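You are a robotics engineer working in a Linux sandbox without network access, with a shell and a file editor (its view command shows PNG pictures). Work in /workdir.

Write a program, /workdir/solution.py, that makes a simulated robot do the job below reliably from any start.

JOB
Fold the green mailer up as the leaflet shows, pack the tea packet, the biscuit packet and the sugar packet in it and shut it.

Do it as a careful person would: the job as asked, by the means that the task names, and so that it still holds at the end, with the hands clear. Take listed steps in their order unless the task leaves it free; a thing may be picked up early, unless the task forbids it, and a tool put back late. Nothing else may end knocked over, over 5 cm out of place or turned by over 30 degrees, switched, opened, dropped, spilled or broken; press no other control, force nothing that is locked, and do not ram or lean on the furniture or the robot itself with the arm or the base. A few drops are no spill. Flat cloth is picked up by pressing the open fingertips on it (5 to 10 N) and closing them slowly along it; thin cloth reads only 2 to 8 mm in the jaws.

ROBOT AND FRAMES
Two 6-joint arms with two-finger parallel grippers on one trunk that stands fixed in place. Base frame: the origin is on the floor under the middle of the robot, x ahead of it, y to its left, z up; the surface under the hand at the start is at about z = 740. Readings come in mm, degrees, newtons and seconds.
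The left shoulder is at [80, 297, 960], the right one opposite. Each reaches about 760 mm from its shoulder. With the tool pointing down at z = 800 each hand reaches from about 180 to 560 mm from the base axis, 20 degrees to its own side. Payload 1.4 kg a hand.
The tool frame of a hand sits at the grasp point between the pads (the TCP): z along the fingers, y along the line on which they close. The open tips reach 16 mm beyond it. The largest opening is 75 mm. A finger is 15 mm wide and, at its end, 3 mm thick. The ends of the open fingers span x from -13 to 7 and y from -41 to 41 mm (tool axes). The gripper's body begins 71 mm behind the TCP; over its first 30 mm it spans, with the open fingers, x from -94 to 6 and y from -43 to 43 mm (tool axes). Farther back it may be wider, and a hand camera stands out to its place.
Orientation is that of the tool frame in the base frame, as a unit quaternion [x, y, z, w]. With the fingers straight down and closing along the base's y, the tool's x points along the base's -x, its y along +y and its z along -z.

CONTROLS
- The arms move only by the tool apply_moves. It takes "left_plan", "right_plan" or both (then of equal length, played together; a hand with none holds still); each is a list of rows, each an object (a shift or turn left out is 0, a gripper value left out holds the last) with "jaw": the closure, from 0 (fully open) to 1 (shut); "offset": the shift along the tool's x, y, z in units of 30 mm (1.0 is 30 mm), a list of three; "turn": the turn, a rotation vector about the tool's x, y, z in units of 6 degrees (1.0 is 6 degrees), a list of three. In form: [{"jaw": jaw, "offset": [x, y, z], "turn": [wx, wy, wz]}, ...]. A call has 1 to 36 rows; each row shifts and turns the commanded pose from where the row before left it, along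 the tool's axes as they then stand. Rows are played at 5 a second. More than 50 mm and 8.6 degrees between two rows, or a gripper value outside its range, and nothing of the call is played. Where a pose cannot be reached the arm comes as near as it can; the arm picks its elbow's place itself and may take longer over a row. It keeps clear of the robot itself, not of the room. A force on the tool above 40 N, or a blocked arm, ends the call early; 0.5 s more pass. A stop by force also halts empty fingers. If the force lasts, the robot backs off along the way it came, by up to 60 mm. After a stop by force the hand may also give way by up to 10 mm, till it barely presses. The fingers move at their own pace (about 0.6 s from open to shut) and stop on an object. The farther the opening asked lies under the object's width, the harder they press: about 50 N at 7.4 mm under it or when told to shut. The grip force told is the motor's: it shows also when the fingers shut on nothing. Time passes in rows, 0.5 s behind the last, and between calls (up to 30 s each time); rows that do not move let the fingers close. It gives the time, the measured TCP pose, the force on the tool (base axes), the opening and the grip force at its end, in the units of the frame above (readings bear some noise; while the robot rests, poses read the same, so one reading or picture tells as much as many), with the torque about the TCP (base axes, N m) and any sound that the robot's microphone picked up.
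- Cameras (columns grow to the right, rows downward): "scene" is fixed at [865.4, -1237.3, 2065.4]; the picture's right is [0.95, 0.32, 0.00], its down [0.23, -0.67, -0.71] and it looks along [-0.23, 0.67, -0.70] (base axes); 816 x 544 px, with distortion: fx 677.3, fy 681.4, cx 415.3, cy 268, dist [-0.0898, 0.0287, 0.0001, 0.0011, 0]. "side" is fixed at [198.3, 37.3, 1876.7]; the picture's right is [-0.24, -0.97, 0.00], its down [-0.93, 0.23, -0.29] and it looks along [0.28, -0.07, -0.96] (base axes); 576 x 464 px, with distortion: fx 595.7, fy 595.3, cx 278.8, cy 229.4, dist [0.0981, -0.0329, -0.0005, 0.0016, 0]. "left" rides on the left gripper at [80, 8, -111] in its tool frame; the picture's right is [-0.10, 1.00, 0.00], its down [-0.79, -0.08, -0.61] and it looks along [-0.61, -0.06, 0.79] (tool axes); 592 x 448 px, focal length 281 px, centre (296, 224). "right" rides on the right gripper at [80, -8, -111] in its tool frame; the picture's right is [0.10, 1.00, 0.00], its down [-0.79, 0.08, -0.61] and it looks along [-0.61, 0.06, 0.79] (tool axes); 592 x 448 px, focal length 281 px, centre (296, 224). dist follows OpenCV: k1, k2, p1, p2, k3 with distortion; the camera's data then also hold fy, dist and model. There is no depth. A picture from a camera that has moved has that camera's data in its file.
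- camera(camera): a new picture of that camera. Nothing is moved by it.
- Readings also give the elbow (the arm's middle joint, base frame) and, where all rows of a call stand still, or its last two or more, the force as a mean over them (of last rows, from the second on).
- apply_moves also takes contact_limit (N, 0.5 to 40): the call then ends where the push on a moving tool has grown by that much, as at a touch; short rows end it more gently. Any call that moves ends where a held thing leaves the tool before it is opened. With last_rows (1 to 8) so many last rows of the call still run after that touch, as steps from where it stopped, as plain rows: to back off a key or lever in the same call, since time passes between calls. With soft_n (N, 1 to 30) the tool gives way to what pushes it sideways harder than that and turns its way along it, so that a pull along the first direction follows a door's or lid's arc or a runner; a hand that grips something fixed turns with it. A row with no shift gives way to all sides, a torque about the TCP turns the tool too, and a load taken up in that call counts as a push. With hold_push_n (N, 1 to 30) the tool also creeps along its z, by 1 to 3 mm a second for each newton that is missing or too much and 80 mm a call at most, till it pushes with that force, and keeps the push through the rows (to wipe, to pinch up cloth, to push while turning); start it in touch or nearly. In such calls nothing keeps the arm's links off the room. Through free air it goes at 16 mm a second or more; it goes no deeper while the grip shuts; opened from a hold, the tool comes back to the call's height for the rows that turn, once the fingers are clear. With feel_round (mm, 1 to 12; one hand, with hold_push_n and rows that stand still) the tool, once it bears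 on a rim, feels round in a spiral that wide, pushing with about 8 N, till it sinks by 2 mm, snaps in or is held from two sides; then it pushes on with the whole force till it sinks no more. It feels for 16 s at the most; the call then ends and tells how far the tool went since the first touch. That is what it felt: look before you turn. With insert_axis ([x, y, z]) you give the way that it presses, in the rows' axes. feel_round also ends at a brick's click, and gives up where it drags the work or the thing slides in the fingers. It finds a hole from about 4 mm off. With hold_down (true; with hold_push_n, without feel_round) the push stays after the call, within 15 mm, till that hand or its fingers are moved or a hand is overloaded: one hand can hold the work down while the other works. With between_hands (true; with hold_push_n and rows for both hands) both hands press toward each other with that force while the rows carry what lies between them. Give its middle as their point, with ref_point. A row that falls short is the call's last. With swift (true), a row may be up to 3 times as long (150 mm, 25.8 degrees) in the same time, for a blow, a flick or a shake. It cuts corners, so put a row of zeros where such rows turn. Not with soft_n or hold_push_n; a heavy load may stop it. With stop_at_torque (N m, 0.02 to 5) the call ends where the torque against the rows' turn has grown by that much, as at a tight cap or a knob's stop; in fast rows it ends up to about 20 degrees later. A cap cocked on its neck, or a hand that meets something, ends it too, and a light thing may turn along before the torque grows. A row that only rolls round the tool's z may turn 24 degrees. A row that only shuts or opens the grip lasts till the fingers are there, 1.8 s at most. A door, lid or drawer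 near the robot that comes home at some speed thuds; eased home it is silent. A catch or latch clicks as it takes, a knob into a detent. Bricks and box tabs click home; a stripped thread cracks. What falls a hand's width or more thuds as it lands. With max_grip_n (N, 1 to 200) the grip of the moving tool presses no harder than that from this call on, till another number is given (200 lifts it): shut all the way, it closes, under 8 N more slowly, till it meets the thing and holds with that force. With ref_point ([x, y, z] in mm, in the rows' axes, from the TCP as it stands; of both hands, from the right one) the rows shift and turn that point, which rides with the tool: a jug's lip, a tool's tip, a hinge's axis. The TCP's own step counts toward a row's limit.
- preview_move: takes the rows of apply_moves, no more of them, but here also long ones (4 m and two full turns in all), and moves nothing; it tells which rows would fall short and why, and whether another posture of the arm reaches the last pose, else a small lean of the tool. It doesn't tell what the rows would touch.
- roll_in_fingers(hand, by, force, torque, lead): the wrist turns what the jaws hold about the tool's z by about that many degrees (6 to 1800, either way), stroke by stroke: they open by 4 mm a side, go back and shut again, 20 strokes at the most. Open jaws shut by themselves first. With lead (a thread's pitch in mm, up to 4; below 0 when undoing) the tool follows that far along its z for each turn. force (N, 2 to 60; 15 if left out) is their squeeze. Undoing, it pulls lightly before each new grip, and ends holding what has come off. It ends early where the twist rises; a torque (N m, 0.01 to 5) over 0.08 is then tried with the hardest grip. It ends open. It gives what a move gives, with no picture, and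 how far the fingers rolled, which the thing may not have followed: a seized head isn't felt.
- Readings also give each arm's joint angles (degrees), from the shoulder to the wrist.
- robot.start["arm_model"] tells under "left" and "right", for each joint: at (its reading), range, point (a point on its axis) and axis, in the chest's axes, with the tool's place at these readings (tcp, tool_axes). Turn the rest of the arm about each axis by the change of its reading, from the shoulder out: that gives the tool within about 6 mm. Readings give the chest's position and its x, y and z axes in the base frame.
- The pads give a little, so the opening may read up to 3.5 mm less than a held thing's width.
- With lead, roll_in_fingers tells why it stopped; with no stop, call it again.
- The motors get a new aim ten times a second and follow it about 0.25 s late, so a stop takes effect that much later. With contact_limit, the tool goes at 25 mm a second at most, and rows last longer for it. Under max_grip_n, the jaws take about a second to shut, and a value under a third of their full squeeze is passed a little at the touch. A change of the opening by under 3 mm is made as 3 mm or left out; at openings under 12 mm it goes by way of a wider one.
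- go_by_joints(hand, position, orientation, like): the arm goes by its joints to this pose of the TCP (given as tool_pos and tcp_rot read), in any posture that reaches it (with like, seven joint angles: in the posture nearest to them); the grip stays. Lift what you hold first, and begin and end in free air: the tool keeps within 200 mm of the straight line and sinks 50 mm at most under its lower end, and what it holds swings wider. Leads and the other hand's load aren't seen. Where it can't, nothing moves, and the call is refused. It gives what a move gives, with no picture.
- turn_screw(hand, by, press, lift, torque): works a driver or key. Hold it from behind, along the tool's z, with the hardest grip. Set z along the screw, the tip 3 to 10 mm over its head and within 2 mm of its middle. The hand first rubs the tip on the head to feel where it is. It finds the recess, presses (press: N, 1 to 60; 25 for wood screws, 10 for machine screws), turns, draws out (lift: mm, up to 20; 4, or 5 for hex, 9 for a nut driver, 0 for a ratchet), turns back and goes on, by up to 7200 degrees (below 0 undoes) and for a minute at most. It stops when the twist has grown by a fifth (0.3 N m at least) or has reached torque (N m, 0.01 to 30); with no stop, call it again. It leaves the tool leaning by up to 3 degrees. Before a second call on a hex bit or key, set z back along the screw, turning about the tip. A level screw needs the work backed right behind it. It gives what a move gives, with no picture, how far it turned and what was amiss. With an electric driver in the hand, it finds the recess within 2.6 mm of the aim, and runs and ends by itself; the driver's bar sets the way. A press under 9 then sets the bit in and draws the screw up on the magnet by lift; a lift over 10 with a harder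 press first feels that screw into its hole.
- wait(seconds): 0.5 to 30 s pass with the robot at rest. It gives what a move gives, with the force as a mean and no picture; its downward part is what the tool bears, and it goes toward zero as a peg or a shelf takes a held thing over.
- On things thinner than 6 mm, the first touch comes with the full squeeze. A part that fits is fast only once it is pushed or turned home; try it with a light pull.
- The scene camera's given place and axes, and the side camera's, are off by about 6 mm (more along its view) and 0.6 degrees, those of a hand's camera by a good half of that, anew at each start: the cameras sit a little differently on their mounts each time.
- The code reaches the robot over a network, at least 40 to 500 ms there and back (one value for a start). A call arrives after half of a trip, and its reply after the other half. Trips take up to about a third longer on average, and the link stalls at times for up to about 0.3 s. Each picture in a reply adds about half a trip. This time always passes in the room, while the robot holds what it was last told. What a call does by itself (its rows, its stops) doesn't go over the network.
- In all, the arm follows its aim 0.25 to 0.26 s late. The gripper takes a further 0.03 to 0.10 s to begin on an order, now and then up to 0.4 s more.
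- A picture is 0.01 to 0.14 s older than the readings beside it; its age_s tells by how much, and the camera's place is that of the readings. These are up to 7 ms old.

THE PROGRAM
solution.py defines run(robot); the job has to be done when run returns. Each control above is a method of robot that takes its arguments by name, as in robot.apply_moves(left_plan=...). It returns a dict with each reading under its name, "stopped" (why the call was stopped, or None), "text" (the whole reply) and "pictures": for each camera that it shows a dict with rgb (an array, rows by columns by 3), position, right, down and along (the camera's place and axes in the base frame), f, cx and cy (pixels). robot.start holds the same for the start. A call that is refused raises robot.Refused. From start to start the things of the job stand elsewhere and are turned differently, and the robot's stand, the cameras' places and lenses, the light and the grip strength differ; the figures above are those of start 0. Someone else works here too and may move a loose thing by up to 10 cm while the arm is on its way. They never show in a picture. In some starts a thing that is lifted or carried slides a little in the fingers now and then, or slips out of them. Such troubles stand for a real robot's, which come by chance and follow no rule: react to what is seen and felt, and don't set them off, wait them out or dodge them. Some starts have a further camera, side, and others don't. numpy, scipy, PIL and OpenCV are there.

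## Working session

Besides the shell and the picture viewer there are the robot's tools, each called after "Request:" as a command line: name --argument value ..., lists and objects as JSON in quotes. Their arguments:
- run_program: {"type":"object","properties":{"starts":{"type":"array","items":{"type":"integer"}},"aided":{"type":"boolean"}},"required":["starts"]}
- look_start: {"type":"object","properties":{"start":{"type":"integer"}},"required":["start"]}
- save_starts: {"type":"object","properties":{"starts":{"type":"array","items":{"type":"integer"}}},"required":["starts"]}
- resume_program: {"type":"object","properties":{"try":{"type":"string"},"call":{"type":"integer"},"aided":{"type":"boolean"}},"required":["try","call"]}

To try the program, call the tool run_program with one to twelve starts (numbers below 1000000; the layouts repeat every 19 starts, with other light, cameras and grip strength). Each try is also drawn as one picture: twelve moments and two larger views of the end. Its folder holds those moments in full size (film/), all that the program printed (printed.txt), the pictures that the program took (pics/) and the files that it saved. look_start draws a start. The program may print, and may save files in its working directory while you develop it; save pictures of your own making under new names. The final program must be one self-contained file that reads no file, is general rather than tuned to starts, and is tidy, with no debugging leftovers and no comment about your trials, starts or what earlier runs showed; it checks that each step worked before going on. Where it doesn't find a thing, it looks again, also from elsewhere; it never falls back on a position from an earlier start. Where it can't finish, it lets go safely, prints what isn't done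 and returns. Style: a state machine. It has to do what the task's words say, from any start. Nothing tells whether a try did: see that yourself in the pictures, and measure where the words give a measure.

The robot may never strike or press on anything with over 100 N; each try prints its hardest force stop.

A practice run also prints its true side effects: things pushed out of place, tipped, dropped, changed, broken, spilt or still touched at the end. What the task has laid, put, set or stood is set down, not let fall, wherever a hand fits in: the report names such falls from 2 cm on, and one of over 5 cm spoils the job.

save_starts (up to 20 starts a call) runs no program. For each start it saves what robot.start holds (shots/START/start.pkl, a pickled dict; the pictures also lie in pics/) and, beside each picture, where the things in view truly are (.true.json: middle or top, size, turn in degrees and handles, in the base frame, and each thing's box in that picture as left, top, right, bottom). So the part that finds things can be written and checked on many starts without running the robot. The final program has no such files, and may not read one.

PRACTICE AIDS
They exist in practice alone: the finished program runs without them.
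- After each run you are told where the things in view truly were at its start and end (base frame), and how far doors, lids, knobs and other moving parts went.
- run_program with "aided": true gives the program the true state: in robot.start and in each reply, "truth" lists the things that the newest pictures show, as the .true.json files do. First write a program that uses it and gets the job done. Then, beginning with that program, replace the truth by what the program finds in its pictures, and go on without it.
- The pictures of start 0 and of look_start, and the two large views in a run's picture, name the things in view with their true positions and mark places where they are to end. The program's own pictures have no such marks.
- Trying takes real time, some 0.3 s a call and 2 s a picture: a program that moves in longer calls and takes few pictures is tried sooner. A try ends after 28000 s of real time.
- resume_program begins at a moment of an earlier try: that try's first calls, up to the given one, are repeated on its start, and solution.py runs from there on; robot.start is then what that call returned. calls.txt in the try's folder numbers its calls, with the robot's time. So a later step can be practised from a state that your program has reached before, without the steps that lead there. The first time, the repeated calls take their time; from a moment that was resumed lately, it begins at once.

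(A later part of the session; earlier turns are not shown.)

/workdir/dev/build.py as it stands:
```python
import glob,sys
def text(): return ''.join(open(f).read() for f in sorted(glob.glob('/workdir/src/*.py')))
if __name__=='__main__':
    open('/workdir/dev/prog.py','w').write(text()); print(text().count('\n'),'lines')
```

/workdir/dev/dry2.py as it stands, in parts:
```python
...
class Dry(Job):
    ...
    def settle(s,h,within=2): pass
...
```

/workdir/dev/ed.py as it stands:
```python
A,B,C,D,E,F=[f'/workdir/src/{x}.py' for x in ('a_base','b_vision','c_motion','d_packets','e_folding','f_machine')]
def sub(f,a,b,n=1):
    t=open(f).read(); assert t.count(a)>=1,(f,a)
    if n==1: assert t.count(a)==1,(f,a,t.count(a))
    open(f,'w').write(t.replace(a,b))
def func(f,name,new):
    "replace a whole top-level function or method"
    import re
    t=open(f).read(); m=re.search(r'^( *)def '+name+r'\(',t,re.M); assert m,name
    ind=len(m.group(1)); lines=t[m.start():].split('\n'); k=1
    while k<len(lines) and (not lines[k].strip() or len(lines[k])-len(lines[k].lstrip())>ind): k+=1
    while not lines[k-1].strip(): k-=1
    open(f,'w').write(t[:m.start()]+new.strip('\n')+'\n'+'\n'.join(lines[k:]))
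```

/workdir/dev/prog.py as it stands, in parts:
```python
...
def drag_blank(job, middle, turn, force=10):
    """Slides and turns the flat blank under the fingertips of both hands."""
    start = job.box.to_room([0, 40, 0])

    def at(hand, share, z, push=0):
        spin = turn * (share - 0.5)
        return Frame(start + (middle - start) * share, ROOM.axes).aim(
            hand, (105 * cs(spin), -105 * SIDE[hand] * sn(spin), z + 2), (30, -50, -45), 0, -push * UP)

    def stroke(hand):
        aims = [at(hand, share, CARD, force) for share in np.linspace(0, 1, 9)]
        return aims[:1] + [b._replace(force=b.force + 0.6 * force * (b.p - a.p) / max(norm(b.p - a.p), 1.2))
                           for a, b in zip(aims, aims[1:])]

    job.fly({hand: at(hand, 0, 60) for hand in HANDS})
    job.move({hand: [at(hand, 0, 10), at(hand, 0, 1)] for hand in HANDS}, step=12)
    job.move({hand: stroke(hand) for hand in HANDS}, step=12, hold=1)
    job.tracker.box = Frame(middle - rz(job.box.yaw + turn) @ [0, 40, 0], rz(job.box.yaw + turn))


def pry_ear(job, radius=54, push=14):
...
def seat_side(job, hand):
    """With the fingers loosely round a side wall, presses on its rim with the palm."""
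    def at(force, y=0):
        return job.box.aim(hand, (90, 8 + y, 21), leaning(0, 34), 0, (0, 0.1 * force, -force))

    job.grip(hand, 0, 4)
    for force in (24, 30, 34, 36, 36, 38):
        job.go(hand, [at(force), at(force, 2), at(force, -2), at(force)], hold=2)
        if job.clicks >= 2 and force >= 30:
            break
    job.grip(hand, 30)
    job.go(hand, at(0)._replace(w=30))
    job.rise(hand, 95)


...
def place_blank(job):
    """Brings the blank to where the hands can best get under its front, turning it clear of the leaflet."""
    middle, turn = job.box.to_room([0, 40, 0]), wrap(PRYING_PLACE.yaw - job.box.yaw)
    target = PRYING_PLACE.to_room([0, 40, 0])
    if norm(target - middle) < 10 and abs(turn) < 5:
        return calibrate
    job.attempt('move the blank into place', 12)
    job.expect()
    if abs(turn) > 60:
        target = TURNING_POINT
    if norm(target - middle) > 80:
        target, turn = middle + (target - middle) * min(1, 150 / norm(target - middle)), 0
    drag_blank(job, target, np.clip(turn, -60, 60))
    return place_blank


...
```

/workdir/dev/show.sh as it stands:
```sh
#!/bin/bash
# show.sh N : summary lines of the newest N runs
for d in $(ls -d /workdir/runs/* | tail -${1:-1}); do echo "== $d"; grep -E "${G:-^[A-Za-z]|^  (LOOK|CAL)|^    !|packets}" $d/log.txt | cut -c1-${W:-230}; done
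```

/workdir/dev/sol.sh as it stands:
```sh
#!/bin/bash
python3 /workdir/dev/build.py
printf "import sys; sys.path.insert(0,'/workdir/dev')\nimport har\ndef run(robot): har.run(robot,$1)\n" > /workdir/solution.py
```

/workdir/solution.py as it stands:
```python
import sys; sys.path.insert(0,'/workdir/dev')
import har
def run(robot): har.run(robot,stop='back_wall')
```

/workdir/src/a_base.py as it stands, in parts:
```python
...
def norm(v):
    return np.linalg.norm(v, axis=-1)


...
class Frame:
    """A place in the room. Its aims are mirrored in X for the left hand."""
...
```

```bash
cd /workdir; grep -E "drag_blank:121[34]" runs/069_start5/printed.txt | cut -c1-200; grep -E "^   [0-9]" runs/069_start5/printed.txt | sed -n 4,24p | cut -c1-170; grep -E "hook" runs/069_start16/printed.txt | cut -c1-200
```

```text
   54 drag_blank:1213<place_blank:1655  l at[-54 -49 9] e[2 -1 6] F[-1 1 6] w0 r at[-56 130 4] e[0 1 1] F[1 0 3] w0 | box(466,-29,742,148,0)
   55 drag_blank:1214<place_blank:1655  l at[-117 -161 8] e[9 -4 3] F[3 2 8] w0 r at[18 18 4] e[5 -3 -1] F[-1 5 9] w0 | box(471,74,741,147,0)
   60 drag_blank:1213<place_blank:1655  l at[-4 -66 8] e[2 -1 5] F[-1 -1 6] w0 r at[-7 144 5] e[-1 0 2] F[0 2 4] w0 | 
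   61 drag_blank:1214<place_blank:1655  l at[-102 -30 7] e[13 -5 2] F[4 -4 9] w0 r at[-70 69 3] e[2 -1 -2] F[1 5 8] w0 | box(452,99,741,177,0)
   66 drag_blank:1213<place_blank:1655  l at[47 -55 9] e[1 -1 6] F[-1 0 7] w0 r at[45 134 5] e[-1 0 2] F[0 1 4] w0 | 
   67 drag_blank:1214<place_blank:1655  l at[-58 -50 7] e[11 3 2] F[4 -4 10] w0 r at[-43 117 3] e[7 -3 -2] F[5 4 7] w0 | box(442,110,742,-160,0)
   72 drag_blank:1213<place_blank:1655  l at[80 -30 9] e[2 -1 6] F[-1 -1 8] w0 r at[78 108 5] e[0 -1 2] F[0 -1 3] w0 | 
   73 drag_blank:1214<place_blank:1655  l at[-21 -54 8] e[15 8 3] F[7 -1 8] w0 r at[-2 142 3] e[4 -1 -2] F[6 1 8] w0 | box(418,95,742,-130,0)
   78 drag_blank:1213<place_blank:1655  l at[103 21 8] e[0 1 5] F[0 -2 6] w0 r at[102 61 5] e[-1 1 2] F[1 -1 4] w0 | 
   79 drag_blank:1214<place_blank:1655  l at[30 -51 8] e[2 12 3] F[5 2 8] w0 r at[39 139 4] e[-2 3 -1] F[4 -1 7] w0 | box(403,60,741,-81,0)
   84 drag_blank:1213<place_blank:1655  l at[94 86 8] e[-1 1 5] F[2 -2 6] w0 r at[95 -4 5] e[1 2 2] F[1 0 5] w0 | 
   85 drag_blank:1214<place_blank:1655  l at[115 40 7] e[-6 12 2] F[1 6 10] w0 r at[87 63 4] e[1 1 -1] F[2 -5 8] w0 | box(414,58,741,-54,0)
   90 drag_blank:1213<place_blank:1655  l at[82 105 8] e[0 -1 5] F[3 -1 8] w0 r at[81 -25 4] e[0 0 1] F[1 0 3] w0 | 
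   91 drag_blank:1214<place_blank:1655  l at[85 103 7] e[-9 8 2] F[-3 5 10] w0 r at[87 -14 3] e[1 -2 -2] F[-2 -6 8] w0 | box(418,57,741,-51,0)
   96 drag_blank:1213<place_blank:1655  l at[78 111 8] e[-2 3 5] F[2 -1 7] w0 r at[80 -29 5] e[0 -1 2] F[0 0 3] w0 | box(420,57,741,-51,0)
   97 drag_blank:1214<place_blank:1655  l at[78 108 7] e[-12 9 2] F[-4 4 8] w0 r at[82 -25 2] e[1 -3 -3] F[0 -7 9] w0 | 
   10 pick:1059<park:1130  r at[-203 204 99] e[1 0 1] F[3 3 -1] w60 l at[-342 -214 189] e[-2 1 -1] F[0 2 -1] w0 | 
   12 pick:1067<park:1130  r at[-200 208 26] e[1 0 -2] F[1 -1 2] w60 | 
   15 pick:1069<park:1130  r at[-198 207 1] e[2 0 -2] F[1 1 1] w60 | 
   16 grip:822<pick:1070  r at[-200 207 3] e[0 0 0] F[3 2 1] w45 | 
   19 park:1133<clear_table:1639  r at[-238 294 2] e[3 1 -1] F[2 0 3] w38 | sugar(518,-403,749,2,1)
   20 grip:822<park:1134  r at[-243 293 4] e[-1 0 1] F[4 1 0] w60 | 
   22 park:1135<clear_table:1639  r at[-242 293 103] e[0 0 5] F[1 0 -1] w60 | 
   24 pick:1059<park:1130  l at[-109 -279 94] e[0 1 -4] F[-5 1 -1] w75 r at[-11 345 193] e[2 2 3] F[-1 -1 0] w0 | 
   26 pick:1067<park:1130  l at[-97 -299 28] e[1 -1 -1] F[-3 3 1] w75 | 
   27 pick:1069<park:1130  l at[-99 -295 7] e[-1 3 3] F[-1 1 6] w75 | 
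   28 grip:822<pick:1070  l at[-101 -298 6] e[-4 -1 2] F[-5 3 3] w60 | 
   31 park:1133<clear_table:1639  l at[-222 -437 7] e[-3 -3 3] F[1 0 8] w53 | tea(499,461,749,-178,0)
   32 grip:822<park:1134  l at[-217 -429 8] e[2 5 4] F[2 -1 8] w75 | 
   34 park:1135<clear_table:1639  l at[-229 -426 105] e[2 0 7] F[0 1 -2] w75 | 
   36 pick:1059<park:1130  l at[-237 -137 97] e[-1 2 -1] F[3 0 0] w69 r at[-13 344 189] e[0 1 -1] F[1 1 1] w0 | 
   38 pick:1067<park:1130  l at[-239 -140 26] e[-2 -1 -2] F[1 1 1] w69 | 
   42 pick:1069<park:1130  l at[-237 -141 4] e[0 -2 1] F[1 1 7] w69 | 
   43 grip:822<pick:1070  l at[-237 -138 4] e[0 1 1] F[1 0 6] w48 | biscuit(329,212,748,-79,0)
   45 park:1133<clear_table:1639  l at[-326 -368 11] e[-7 1 8] F[0 1 9] w48 | biscuit(377,455,748,1,0)
   46 grip:822<park:1134  l at[-324 -368 5] e[-4 2 2] F[-4 3 3] w70 | 
   48 park:1135<clear_table:1639  l at[-317 -369 104] e[3 0 6] F[0 -1 -1] w69 | 
   10 hook:1092<park:1128  l at[-80 446 61] e[2 3 -6] F[4 -3 0] w0 | 
   11 hook:1093<park:1128  l at[44 424 8] e[-3 2 1] F[-4 1 -2] w0 | biscuit(596,354,748,78,0)
   12 hook:1094<park:1128  l at[28 425 76] e[-4 0 9] F[0 0 0] w0 | 
```

```bash
cd /workdir; python3 - <<'EOF'
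import sys; sys.path.insert(0,'/workdir/dev')
from ed import *
sub(E,'''step=12, hold=1)
    job.tracker.box = Frame(middle''','''step=12, hold=1)
    for hand in HANDS:
        job.settle(hand, 6)
    job.tracker.box = Frame(middle''')
sub(F,"norm(target - middle) < 10 and abs(turn) < 5","norm(target - middle) < 12 and abs(turn) < 6")
sub(E,"(24, 30, 34, 36, 36, 38)","(22, 28, 31, 33, 33, 35)")
sub(E,"force >= 30","force >= 28")
EOF
dev/sol.sh "cheat=True,steps=34"; python3 dev/dry2.py 12 ears | cut -c1-150
```

```text
1851 lines
clear_table [408.  50.] -90
clear_table [408.  50.] -90
clear_table [408.  50.] -90
place_blank [408.  50.] -90
   fly:964 < views_from:975 |  | l:back=5,f-0,1/12 l:left back ear=-1,f+0,1/12 r:floor=0,f+0,1/12 r:right outer=-1,f-0,1/12
place_blank [415.  50.] -47
calibrate [415.  50.] -47
back_wall [415.  50.] -47
   pry_ear:1240 < ear_as_handle:1676 < back_wall:1688 | hands=34(13/14 j5 body) 
   pry_ear:1242 < ear_as_handle:1676 < back_wall:1688 | hands=34(0/5 j5 body) 
   fly:964 < views_from:975 |  | l:front=0,f+0,3/14
back_wall [415.  50.] -47
back_wall [415.  50.] -47
   bend_back_wall:1306 < back_wall:1687 | table left=5(8/11 body) 
   bend_back_wall:1308 < back_wall:1687 | table left=2(1/2 body) 
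   fly:964 < views_from:975 |  | r:floor=0,f-0,2/13 r:right front ear=1,body,2/13
back_wall [415.  50.] -47
front_wall [415.  50.] -47
   fly:964 < views_from:975 |  | l:floor=0,f-0,3/16
front_wall [415.  50.] -47
   sweep:846 < bend_front_wall:1339 < front_wall:1703 | hands=31(3/4 body body) 
   sweep:846 < bend_front_wall:1339 < front_wall:1703 | hands=28(0/1 body body) 
   sweep:846 < bend_front_wall:1342 < front_wall:1703 | hands=35(0/8 body body) 
   fly:964 < views_from:975 |  | l:floor=0,f-0,2/14 l:back=2,body,2/14 l:lid=-1,body,2/14 l:left wing=7,body,2/14
front_wall [415.  50.] -47
square_up [415.  50.] -47
square_up [400.  10.] -90
layout 12 rows 899 calls 116 pics 40 wait 54.0 tries {'put the biscuit packet aside': 1, 'put the sugar packet aside': 1, 'move the blank into place':
```

Request:
run_program --starts '[12,8,13,4]' --aided true

```text
start 12: the program ran to its end; ended at 24 s after 23 calls; force stops 0; side effects: none; picture: runs/070_start12/film.png
truly, at the start (base frame, mm): green mailer middle [408.0, 50.0, 741.0], turned -90.0 degrees; tea packet middle [303.0, 476.0, 748.0], turned 45.0 degrees; green mailer inside top [412.0, 50.0, 743.0], turned -90.0 degrees; biscuit packet middle [433.0, 354.0, 748.0], turned -27.0 degrees; sugar packet middle [297.0, -202.0, 748.0], turned -116.0 degrees; green mailer right front ear middle [314.0, -67.0, 741.0], turned to -0.0 degrees (shut 90.0, open 0.0); green mailer front wall middle [313.0, 49.0, 741.0], turned to -0.0 degrees (shut 90.0, open 0.0); green mailer right outer wall middle [408.0, -80.0, 741.0], turned to -0.0 degrees (shut 90.0, open 0.0); green mailer left inner wall middle [407.0, 259.0, 741.0], turned to 0.0 degrees (shut 90.0, open 0.0); green mailer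 right wall top middle [408.0, -120.0, 741.0], turned to 0.0 degrees (shut 90.0, open 0.0); green mailer left wall top middle [407.0, 220.0, 741.0], turned to 0.0 degrees (shut 90.0, open 0.0); green mailer left front ear middle [313.0, 166.0, 741.0], turned to -0.0 degrees (shut 90.0, open 0.0); green mailer right inner wall middle [408.0, -159.0, 741.0], turned to 0.0 degrees (shut 90.0, open 0.0); green mailer left outer wall middle [407.0, 180.0, 741.0], turned to -0.0 degrees (shut 90.0, open 0.0); green mailer right back ear middle [502.0, -66.0, 741.0], turned to 0.0 degrees (shut 90.0, open 0.0); green mailer back wall middle [503.0, 50.0, 741.0], turned to -0.0 degrees (shut 90.0, open 0.0)
truly, at the end (base frame, mm): green mailer middle [408.0, 50.0, 741.0], turned -90.0 degrees; tea packet middle [303.0, 476.0, 748.0], turned 45.0 degrees; green mailer inside top [412.0, 50.0, 743.0], turned -90.0 degrees; biscuit packet middle [433.0, 354.0, 748.0], turned -27.0 degrees; sugar packet middle [297.0, -202.0, 748.0], turned -116.0 degrees; green mailer left front ear middle [313.0, 166.0, 741.0], turned to -0.0 degrees (shut 90.0, open 0.0); green mailer left wall top middle [407.0, 220.0, 741.0], turned to 0.0 degrees (shut 90.0, open 0.0); green mailer left inner wall middle [407.0, 259.0, 741.0], turned to 0.0 degrees (shut 90.0, open 0.0); green mailer left outer wall middle [407.0, 180.0, 741.0], turned to -0.0 degrees (shut 90.0, open 0.0); green mailer right inner wall middle [408.0, -159.0, 741.0], turned to 0.0 degrees (shut 90.0, open 0.0); green mailer right front ear middle [314.0, -67.0, 741.0], turned to -0.0 degrees (shut 90.0, open 0.0); green mailer right wall top middle [408.0, -120.0, 741.0], turned to 0.0 degrees (shut 90.0, open 0.0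); green mailer front wall middle [313.0, 49.0, 741.0], turned to -0.0 degrees (shut 90.0, open 0.0); green mailer right outer wall middle [408.0, -80.0, 741.0], turned to -0.0 degrees (shut 90.0, open 0.0); green mailer left back ear middle [502.0, 166.0, 741.0], turned to 0.0 degrees (shut 90.0, open 0.0); green mailer right back ear middle [502.0, -66.0, 741.0], turned to 0.0 degrees (shut 90.0, open 0.0)
truly, parts that move: green mailer right front ear turns from 90 (shut) to 0 (open) degrees: -0 at the start, -0 to -0 on the way, -0 at the end; green mailer front wall turns from 90 (shut) to 0 (open) degrees: -0 at the start, -0 to -0 on the way, -0 at the end; green mailer right outer wall turns from 90 (shut) to 0 (open) degrees: -0 at the start, -0 to -0 on the way, -0 at the end; green mailer left inner wall turns from 90 (shut) to 0 (open) degrees: 0 at the start, 0 to 0 on the way, 0 at the end; green mailer right wall top turns from 90 (shut) to 0 (open) degrees: 0 at the start, 0 to 0 on the way, 0 at the end; green mailer left wall top turns from 90 (shut) to 0 (open) degrees: 0 at the start, 0 to 0 on the way, 0 at the end; green mailer left front ear turns from 90 (shut) to 0 (open) degrees: -0 at the start, -0 to -0 on the way, -0 at the end; green mailer right inner wall turns from 90 (shut) to 0 (open) degrees: 0 at the start, 0 to 0 on the way, 0 at the end

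start 8: the program ran to its end; ended at 318 s after 171 calls; force stops 0; side effects: none; picture: runs/070_start8/film.png
truly, at the start (base frame, mm): green mailer middle [398.0, 77.0, 741.0], turned -67.0 degrees; tea packet middle [440.0, 499.0, 748.0], turned -164.0 degrees; green mailer inside top [402.0, 78.0, 743.0], turned -67.0 degrees; biscuit packet middle [335.0, 408.0, 748.0], turned 163.0 degrees; sugar packet middle [503.0, -230.0, 748.0], turned -144.0 degrees; green mailer front wall middle [311.0, 39.0, 741.0], turned to -0.0 degrees (shut 90.0, open 0.0); green mailer right front ear middle [358.0, -67.0, 741.0], turned to -0.0 degrees (shut 90.0, open 0.0); green mailer left inner wall middle [315.0, 269.0, 741.0], turned to 0.0 degrees (shut 90.0, open 0.0); green mailer left front ear middle [266.0, 146.0, 741.0], turned to -0.0 degrees (shut 90.0, open 0.0); green mailer left wall top middle [331.0, 233.0, 741.0], turned to 0.0 degrees (shut 90.0, open 0.0); green mailer right outer wall middle [450.0, -43.0, 741.0], turned to -0.0 degrees (shut 90.0, open 0.0); green mailer left outer wall middle [347.0, 196.0, 741.0], turned to -0.0 degrees (shut 90.0, open 0.0); green mailer right wall top middle [465.0, -79.0, 741.0], turned to 0.0 degrees (shut 90.0, open 0.0); green mailer left back ear middle [438.0, 221.0, 741.0], turned to 0.0 degrees (shut 90.0, open 0.0); green mailer right inner wall middle [481.0, -115.0, 741.0], turned to 0.0 degrees (shut 90.0, open 0.0); green mailer back wall middle [486.0, 115.0, 741.0], turned to -0.0 degrees (shut 90.0, open 0.0)
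truly, at the end (base frame, mm): green mailer middle [408.0, 60.0, 742.0], turned -54.0 degrees; tea packet middle [440.0, 500.0, 748.0], turned -164.0 degrees; green mailer inside top [412.0, 62.0, 743.0], turned -54.0 degrees; biscuit packet middle [516.0, 456.0, 748.0], turned -175.0 degrees; sugar packet middle [514.0, -409.0, 748.0], turned 179.0 degrees; green mailer left wall top middle [308.0, 197.0, 742.0], turned to -0.0 degrees (shut 90.0, open 0.0); green mailer left outer wall middle [332.0, 165.0, 742.0], turned to 0.1 degrees (shut 90.0, open 0.0); green mailer left inner wall middle [285.0, 229.0, 742.0], turned to -0.0 degrees (shut 90.0, open 0.0); green mailer left back ear middle [416.0, 210.0, 742.0], turned to 0.1 degrees (shut 90.0, open 0.0); green mailer right front ear middle [399.0, -87.0, 754.0], turned to 28.8 degrees (shut 90.0, open 0.0); green mailer left front ear middle [264.0, 98.0, 742.0], turned to 0.0 degrees (shut 90.0, open 0.0); green mailer left lid wing middle [497.0, 260.0, 742.0], turned to 0.1 degrees (shut 90.0, open 0.0); green mailer back wall middle [486.0, 117.0, 741.0], turned to -0.0 degrees (shut 90.0, open 0.0); green mailer front wall middle [332.0, 4.0, 742.0], turned to -0.0 degrees (shut 90.0, open 0.0); green mailer right wall top middle [509.0, -77.0, 742.0], turned to -0.0 degrees (shut 90.0, open 0.0); green mailer right outer wall middle [485.0, -45.0, 742.0], turned to 0.0 degrees (shut 90.0, open 0.0)
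truly, parts that move: green mailer front wall turns from 90 (shut) to 0 (open) degrees: -0 at the start, -0 to 0.5 on the way, -0 at the end; green mailer right front ear turns from 90 (shut) to 0 (open) degrees: -0 at the start, -0 to 76.3 on the way, 28.8 at the end; green mailer left inner wall turns from 90 (shut) to 0 (open) degrees: 0 at the start, 0 to 0 on the way, -0 at the end; green mailer left front ear turns from 90 (shut) to 0 (open) degrees: -0 at the start, -0 to 0.2 on the way, 0 at the end; green mailer left wall top turns from 90 (shut) to 0 (open) degrees: 0 at the start, 0 to 0 on the way, -0 at the end; green mailer right outer wall turns from 90 (shut) to 0 (open) degrees: -0 at the start, -0 to 0.2 on the way, 0 at the end; green mailer left outer wall turns from 90 (shut) to 0 (open) degrees: -0 at the start, -0 to 0.2 on the way, 0.1 at the end; green mailer right wall top turns from 90 (shut) to 0 (open) degrees: 0 at the start, 0 to 0 on the way, -0 at the end

start 13: the program ran to its end; ended at 301 s after 155 calls; force stops 0; side effects: none; picture: runs/070_start13/film.png
truly, at the start (base frame, mm): green mailer middle [421.0, 25.0, 741.0], turned -101.0 degrees; tea packet middle [420.0, 459.0, 748.0], turned -10.0 degrees; green mailer inside top [425.0, 24.0, 743.0], turned -101.0 degrees; biscuit packet middle [582.0, 301.0, 748.0], turned 170.0 degrees; sugar packet middle [393.0, -291.0, 748.0], turned -59.0 degrees; green mailer right front ear middle [306.0, -71.0, 741.0], turned to -0.0 degrees (shut 90.0, open 0.0); green mailer left front ear middle [352.0, 157.0, 741.0], turned to -0.0 degrees (shut 90.0, open 0.0); green mailer right outer wall middle [396.0, -103.0, 741.0], turned to -0.0 degrees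 (shut 90.0, open 0.0); green mailer right wall top middle [388.0, -142.0, 741.0], turned to 0.0 degrees (shut 90.0, open 0.0); green mailer front wall middle [328.0, 43.0, 741.0], turned to 0.0 degrees (shut 90.0, open 0.0); green mailer right inner wall middle [381.0, -180.0, 741.0], turned to 0.0 degrees (shut 90.0, open 0.0); green mailer left wall top middle [455.0, 191.0, 741.0], turned to 0.0 degrees (shut 90.0, open 0.0); green mailer left inner wall middle [462.0, 230.0, 741.0], turned to 0.0 degrees (shut 90.0, open 0.0); green mailer left outer wall middle [447.0, 152.0, 741.0], turned to -0.0 degrees (shut 90.0, open 0.0); green mailer right back ear middle [491.0, -108.0, 741.0], turned to 0.0 degrees (shut 90.0, open 0.0); green mailer back wall middle [515.0, 6.0, 741.0], turned to -0.0 degrees (shut 90.0, open 0.0)
truly, at the end (base frame, mm): green mailer middle [421.0, 47.0, 742.0], turned -52.0 degrees; tea packet middle [420.0, 459.0, 748.0], turned -10.0 degrees; green mailer inside top [425.0, 49.0, 743.0], turned -52.0 degrees; biscuit packet middle [510.0, 535.0, 748.0], turned -179.0 degrees; sugar packet middle [392.0, -407.0, 748.0], turned 1.0 degrees; green mailer left wall top middle [317.0, 181.0, 742.0], turned to 0.3 degrees (shut 90.0, open 0.0); green mailer left inner wall middle [293.0, 212.0, 742.0], turned to 0.0 degrees (shut 90.0, open 0.0); green mailer left outer wall middle [341.0, 149.0, 742.0], turned to 0.3 degrees (shut 90.0, open 0.0); green mailer left back ear middle [424.0, 197.0, 742.0], turned to 0.1 degrees (shut 90.0, open 0.0); green mailer right front ear middle [415.0, -98.0, 758.0], turned to 39.8 degrees (shut 90.0, open 0.0); green mailer left front ear middle [276.0, 81.0, 742.0], turned to 0.0 degrees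 (shut 90.0, open 0.0); green mailer front wall middle [346.0, -12.0, 741.0], turned to 0.0 degrees (shut 90.0, open 0.0); green mailer left lid wing middle [503.0, 250.0, 742.0], turned to 0.1 degrees (shut 90.0, open 0.0); green mailer back wall middle [497.0, 106.0, 742.0], turned to -0.0 degrees (shut 90.0, open 0.0); green mailer right outer wall middle [501.0, -56.0, 742.0], turned to 0.2 degrees (shut 90.0, open 0.0); green mailer right wall top middle [526.0, -87.0, 742.0], turned to 0.0 degrees (shut 90.0, open 0.0)
truly, parts that move: green mailer right front ear turns from 90 (shut) to 0 (open) degrees: -0 at the start, -0 to 92.4 on the way, 39.8 at the end; green mailer left front ear turns from 90 (shut) to 0 (open) degrees: -0 at the start, -0 to 0.1 on the way, 0 at the end; green mailer right outer wall turns from 90 (shut) to 0 (open) degrees: -0 at the start, -0 to 0.3 on the way, 0.2 at the end; green mailer right wall top turns from 90 (shut) to 0 (open) degrees: 0 at the start, 0 to 0.1 on the way, 0 at the end; green mailer front wall turns from 90 (shut) to 0 (open) degrees: 0 at the start, 0 to 0.9 on the way, 0 at the end; green mailer right inner wall turns from 90 (shut) to 0 (open) degrees: 0 at the start, 0 to 0 on the way, 0 at the end; green mailer left wall top turns from 90 (shut) to 0 (open) degrees: 0 at the start, 0 to 0.4 on the way, 0.3 at the end; green mailer left inner wall turns from 90 (shut) to 0 (open) degrees: 0 at the start, 0 to 0.1 on the way, 0 at the end

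start 4: the program ran to its end; ended at 297 s after 170 calls; force stops 0; side effects: none; picture: runs/070_start4/film.png
truly, at the start (base frame, mm): green mailer middle [470.0, 54.0, 741.0], turned -46.0 degrees; tea packet middle [378.0, 435.0, 748.0], turned 65.0 degrees; green mailer inside top [473.0, 57.0, 743.0], turned -46.0 degrees; biscuit packet middle [427.0, 309.0, 748.0], turned 179.0 degrees; sugar packet middle [382.0, -350.0, 748.0], turned -48.0 degrees; green mailer left inner wall middle [325.0, 204.0, 741.0], turned to 0.0 degrees (shut 90.0, open 0.0); green mailer left wall top middle [352.0, 176.0, 741.0], turned to 0.0 degrees (shut 90.0, open 0.0); green mailer left outer wall middle [380.0, 148.0, 741.0], turned to -0.0 degrees (shut 90.0, open 0.0); green mailer left back ear middle [457.0, 203.0, 741.0], turned to 0.0 degrees (shut 90.0, open 0.0); green mailer left front ear middle [322.0, 72.0, 741.0], turned to -0.0 degrees (shut 90.0, open 0.0); green mailer left lid wing middle [530.0, 264.0, 741.0], turned to 0.0 degrees (shut 90.0, open 0.0); green mailer back wall middle [539.0, 121.0, 741.0], turned to -0.0 degrees (shut 90.0, open 0.0); green mailer front wall middle [402.0, -12.0, 741.0], turned to 0.0 degrees (shut 90.0, open 0.0); green mailer lid middle [606.0, 186.0, 741.0], turned to -0.0 degrees (shut 90.0, open 0.0); green mailer tuck flap middle [671.0, 249.0, 741.0], turned to -0.0 degrees (shut 90.0, open 0.0); green mailer right back ear middle [619.0, 36.0, 741.0], turned to 0.0 degrees (shut 90.0, open 0.0)
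truly, at the end (base frame, mm): green mailer middle [413.0, 58.0, 741.0], turned -46.0 degrees; tea packet middle [378.0, 435.0, 748.0], turned 65.0 degrees; green mailer inside top [416.0, 61.0, 743.0], turned -46.0 degrees; biscuit packet middle [507.0, 449.0, 748.0], turned 180.0 degrees; sugar packet middle [386.0, -402.0, 748.0], turned 0.0 degrees; green mailer left lid wing middle [438.0, 235.0, 843.0], turned to 0.2 degrees (shut 90.0, open 0.0); green mailer left back ear middle [390.0, 198.0, 769.0], turned to 0.3 degrees (shut 90.0, open 0.0); green mailer left wall top middle [295.0, 180.0, 742.0], turned to -0.0 degrees (shut 90.0, open 0.0); green mailer left outer wall middle [323.0, 151.0, 742.0], turned to 0.0 degrees (shut 90.0, open 0.0); green mailer left inner wall middle [268.0, 208.0, 742.0], turned to -0.0 degrees (shut 90.0, open 0.0); green mailer lid middle [514.0, 156.0, 843.0], turned to 0.0 degrees (shut 90.0, open 0.0); green mailer tuck flap middle [555.0, 196.0, 913.0], turned to -0.0 degrees (shut 90.0, open 0.0); green mailer right front ear middle [426.0, -90.0, 750.0], turned to 18.9 degrees (shut 90.0, open 0.0); green mailer left front ear middle [265.0, 76.0, 742.0], turned to 0.3 degrees (shut 90.0, open 0.0); green mailer back wall middle [472.0, 115.0, 770.0], turned to 51.1 degrees (shut 90.0, open 0.0); green mailer front wall middle [345.0, -8.0, 742.0], turned to 0.4 degrees (shut 90.0, open 0.0)
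truly, parts that move: green mailer left inner wall turns from 90 (shut) to 0 (open) degrees: 0 at the start, 0 to 0 on the way, -0 at the end; green mailer left wall top turns from 90 (shut) to 0 (open) degrees: 0 at the start, 0 to 0 on the way, -0 at the end; green mailer left outer wall turns from 90 (shut) to 0 (open) degrees: -0 at the start, -0 to 0.8 on the way, 0 at the end; green mailer left back ear turns from 90 (shut) to 0 (open) degrees: 0 at the start, 0 to 0.3 on the way, 0.3 at the end; green mailer left front ear turns from 90 (shut) to 0 (open) degrees: -0 at the start, -0 to 0.3 on the way, 0.3 at the end; green mailer left lid wing turns from 90 (shut) to 0 (open) degrees: 0 at the start, 0 to 0.2 on the way, 0.2 at the end; green mailer back wall turns from 90 (shut) to 0 (open) degrees: -0 at the start, -0.1 to 111.7 on the way, 51.1 at the end; green mailer front wall turns from 90 (shut) to 0 (open) degrees: 0 at the start, 0 to 3.9 on the way, 0.4 at the end
```

```bash
cd /workdir; G="^[A-Z]|^  (LOOK|CAL)|^[a-z_]*:|^    !" W=250 dev/show.sh 4 | sed 's/ clock.*//' 
```

```text
== /workdir/runs/070_start12
STATE survey call 0 t 0
  CAL 9 conf 0.93 box (408.0, 50.0, 741.0, -90.0, 0) err [-6.   0.4] 0.1 | 
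STATE clear_table call 9 t 8
GIVEUP clear_table GiveUp('cannot find the tea packet')
END 23 t 23 15:31:51 {'find the flat mailer': 1}
== /workdir/runs/070_start13
STATE survey call 0 t 0
  CAL 9 conf 0.93 box (421.0, 25.0, 741.0, -101.0, 0) err [-5.  -0.7] -0.5 | 
STATE clear_table call 9 t 8
STATE clear_table call 24 t 30
STATE clear_table call 36 t 49
STATE place_blank call 36 t 49
  LOOK 0.3s 39 conf 0.89 box (421.0, 25.0, 741.0, -101.0, 0) err [-3.7 -0.8] -0.5 | 
STATE place_blank call 45 t 65
  LOOK 0.3s 48 conf 0.91 box (425.0, 47.0, 741.0, -51.0, 0) err [-5.  -1.1] -0.3 | 
STATE calibrate call 48 t 69
  CAL 69 conf 0.87 box (425.0, 47.0, 741.0, -51.0, 0) err [-3.3 -1.8] -0.3 | 
STATE back_wall call 69 t 95
STATE back_wall call 79 t 116
  LOOK 0.4s 82 conf 0.92 box (424.0, 47.0, 742.0, -51.0, 0) err [-3.6 -1.9] -0.4 | RFear=11
STATE back_wall call 92 t 142
  LOOK 0.4s 95 conf 0.93 box (424.0, 47.0, 742.0, -51.0, 0) err [-3.6 -2. ] -0.5 | RFear=53
STATE back_wall call 112 t 195
  LOOK 0.6s 115 conf 0.92 box (423.0, 46.0, 742.0, -52.0, 0) err [-3.8 -2.5] 0.2 | RFear=40
STATE back_wall call 132 t 247
  LOOK 0.5s 135 conf 0.92 box (422.0, 47.0, 742.0, -52.0, 0) err [-4.  -3.3] -0.1 | RFear=40
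STATE back_wall call 152 t 298
  LOOK 0.5s 155 conf 0.92 box (421.0, 47.0, 742.0, -52.0, 0) err [-3.2 -3.2] -0.2 | RFear=40
GIVEUP back_wall GiveUp('could not break the back crease')
END 155 t 301 15:39:43 {'find the flat mailer': 1, 'put the biscuit packet aside': 1, 'put the sugar packet aside': 1, 'move the blank into place': 1, 'lift a corner of the blank': 2, 'break the back crease': 4}
== /workdir/runs/070_start4
STATE survey call 0 t 0
  CAL 9 conf 0.91 box (470.0, 54.0, 741.0, -46.0, 0) err [-1.1 -3.8] 0.2 | 
STATE clear_table call 9 t 9
STATE clear_table call 20 t 30
STATE clear_table call 31 t 47
STATE clear_table call 49 t 72
STATE place_blank call 49 t 72
  LOOK 0.2s 52 conf 0.89 box (470.0, 54.0, 741.0, -46.0, 0) err [-1.  -4.9] 0.2 | 
STATE place_blank call 61 t 92
  LOOK 0.3s 64 conf 0.90 box (423.0, 57.0, 742.0, -45.0, 0) err [-1.  -4.3] 0.3 | 
STATE calibrate call 64 t 96
  CAL 85 conf 0.85 box (423.0, 57.0, 742.0, -45.0, 0) err [-1.4 -5.1] 0.4 | 
STATE back_wall call 85 t 126
STATE back_wall call 95 t 149
  LOOK 0.4s 98 conf 0.91 box (421.0, 58.0, 742.0, -46.0, 0) err [-2.8 -5.2] 0.7 | RFear=7
STATE back_wall call 108 t 177
  LOOK 0.4s 111 conf 0.92 box (418.0, 62.0, 742.0, -46.0, 0) err [-2.4 -5.9] 0.7 | RFear=19
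STATE back_wall call 128 t 233
  LOOK 0.5s 131 conf 0.97 box (416.0, 60.0, 741.0, -46.0, 0) err [-3.2 -6.1] 0.3 | back=52 RFear=19
    ! 135 stopped in row 5 (right hand): the arm was blocked (hand on something outside); the commanded pose is now the measured one
back_wall: stopped in row 5 (right hand): the arm was blocked (hand on something outside); the commanded pose is now the measured one
STATE back_wall call 141 t 253
  LOOK 0.5s 144 conf 0.91 box (415.0, 59.0, 741.0, -46.0, 0) err [-3.  -6.3] 0.2 | back=52(-9) lid=0(+15) tuck=-0(-7) RFear=19
    ! 148 stopped in row 5 (right hand): the arm was blocked (hand on something outside); the commanded pose is now the measured one
back_wall: stopped in row 5 (right hand): the arm was blocked (hand on something outside); the commanded pose is now the measured one
STATE back_wall call 154 t 273
  LOOK 0.5s 157 conf 0.97 box (415.0, 59.0, 741.0, -46.0, 0) err [-3.1 -5.8] 0.3 | back=52(-4) lid=0(+6) RFear=19
    ! 161 stopped in row 5 (right hand): the arm was blocked (hand on something outside); the commanded pose is now the measured one
back_wall: stopped in row 5 (right hand): the arm was blocked (hand on something outside); the commanded pose is now the measured one
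STATE back_wall call 167 t 294
  LOOK 0.4s 170 conf 0.97 box (413.0, 58.0, 741.0, -46.0, 0) err [-2.7 -6.1] 0.3 | back=51(-3) lid=0(+6) RFear=19
GIVEUP back_wall GiveUp('could not stand the back wall up')
END 170 t 297 15:39:17 {'find the flat mailer': 1, 'put the sugar packet aside': 1, 'put the biscuit packet aside': 2, 'move the blank into place': 1, 'lift a corner of the blank': 2, 'break the back crease': 1, 'stand the back wall up': 4, 'go on wi
== /workdir/runs/070_start8
STATE survey call 0 t 0
  CAL 9 conf 0.93 box (398.0, 77.0, 741.0, -67.0, 0) err [-6.  -4.7] 0.8 | 
STATE clear_table call 9 t 8
STATE clear_table call 21 t 28
STATE clear_table call 36 t 46
STATE clear_table call 52 t 68
STATE place_blank call 52 t 68
  LOOK 0.2s 55 conf 0.90 box (398.0, 77.0, 741.0, -67.0, 0) err [-6.3 -4.6] 0.9 | 
STATE place_blank call 61 t 82
  LOOK 0.3s 64 conf 0.92 box (417.0, 56.0, 742.0, -52.0, 0) err [-8.  -4.3] 0.3 | 
STATE calibrate call 64 t 86
  CAL 85 conf 0.88 box (417.0, 56.0, 742.0, -52.0, 0) err [-7.8 -5.1] -0.3 | 
STATE back_wall call 85 t 111
STATE back_wall call 95 t 133
  LOOK 0.5s 98 conf 0.92 box (414.0, 59.0, 742.0, -53.0, 0) err [-8.4 -6.1] 0.4 | RFear=9
STATE back_wall call 108 t 158
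  LOOK 0.4s 111 conf 0.93 box (412.0, 62.0, 742.0, -53.0, 0) err [-8.3 -6.6] 0.2 | RFear=38
STATE back_wall call 128 t 212
  LOOK 0.5s 131 conf 0.92 box (410.0, 60.0, 742.0, -53.0, 0) err [-8.1 -7.6] -0.2 | RFear=28
STATE back_wall call 148 t 264
  LOOK 0.5s 151 conf 0.93 box (409.0, 60.0, 742.0, -54.0, 0) err [-7.9 -7.3] 0.5 | RFear=29
STATE back_wall call 168 t 315
  LOOK 0.5s 171 conf 0.93 box (408.0, 60.0, 742.0, -54.0, 0) err [-7.8 -7.3] 0.3 | RFear=29
GIVEUP back_wall GiveUp('could not break the back crease')
END 171 t 318 15:40:19 {'find the flat mailer': 1, 'put the biscuit packet aside': 1, 'put the sugar packet aside': 2, 'move the blank into place': 1, 'lift a corner of the blank': 2, 'break the back crease': 4}
```

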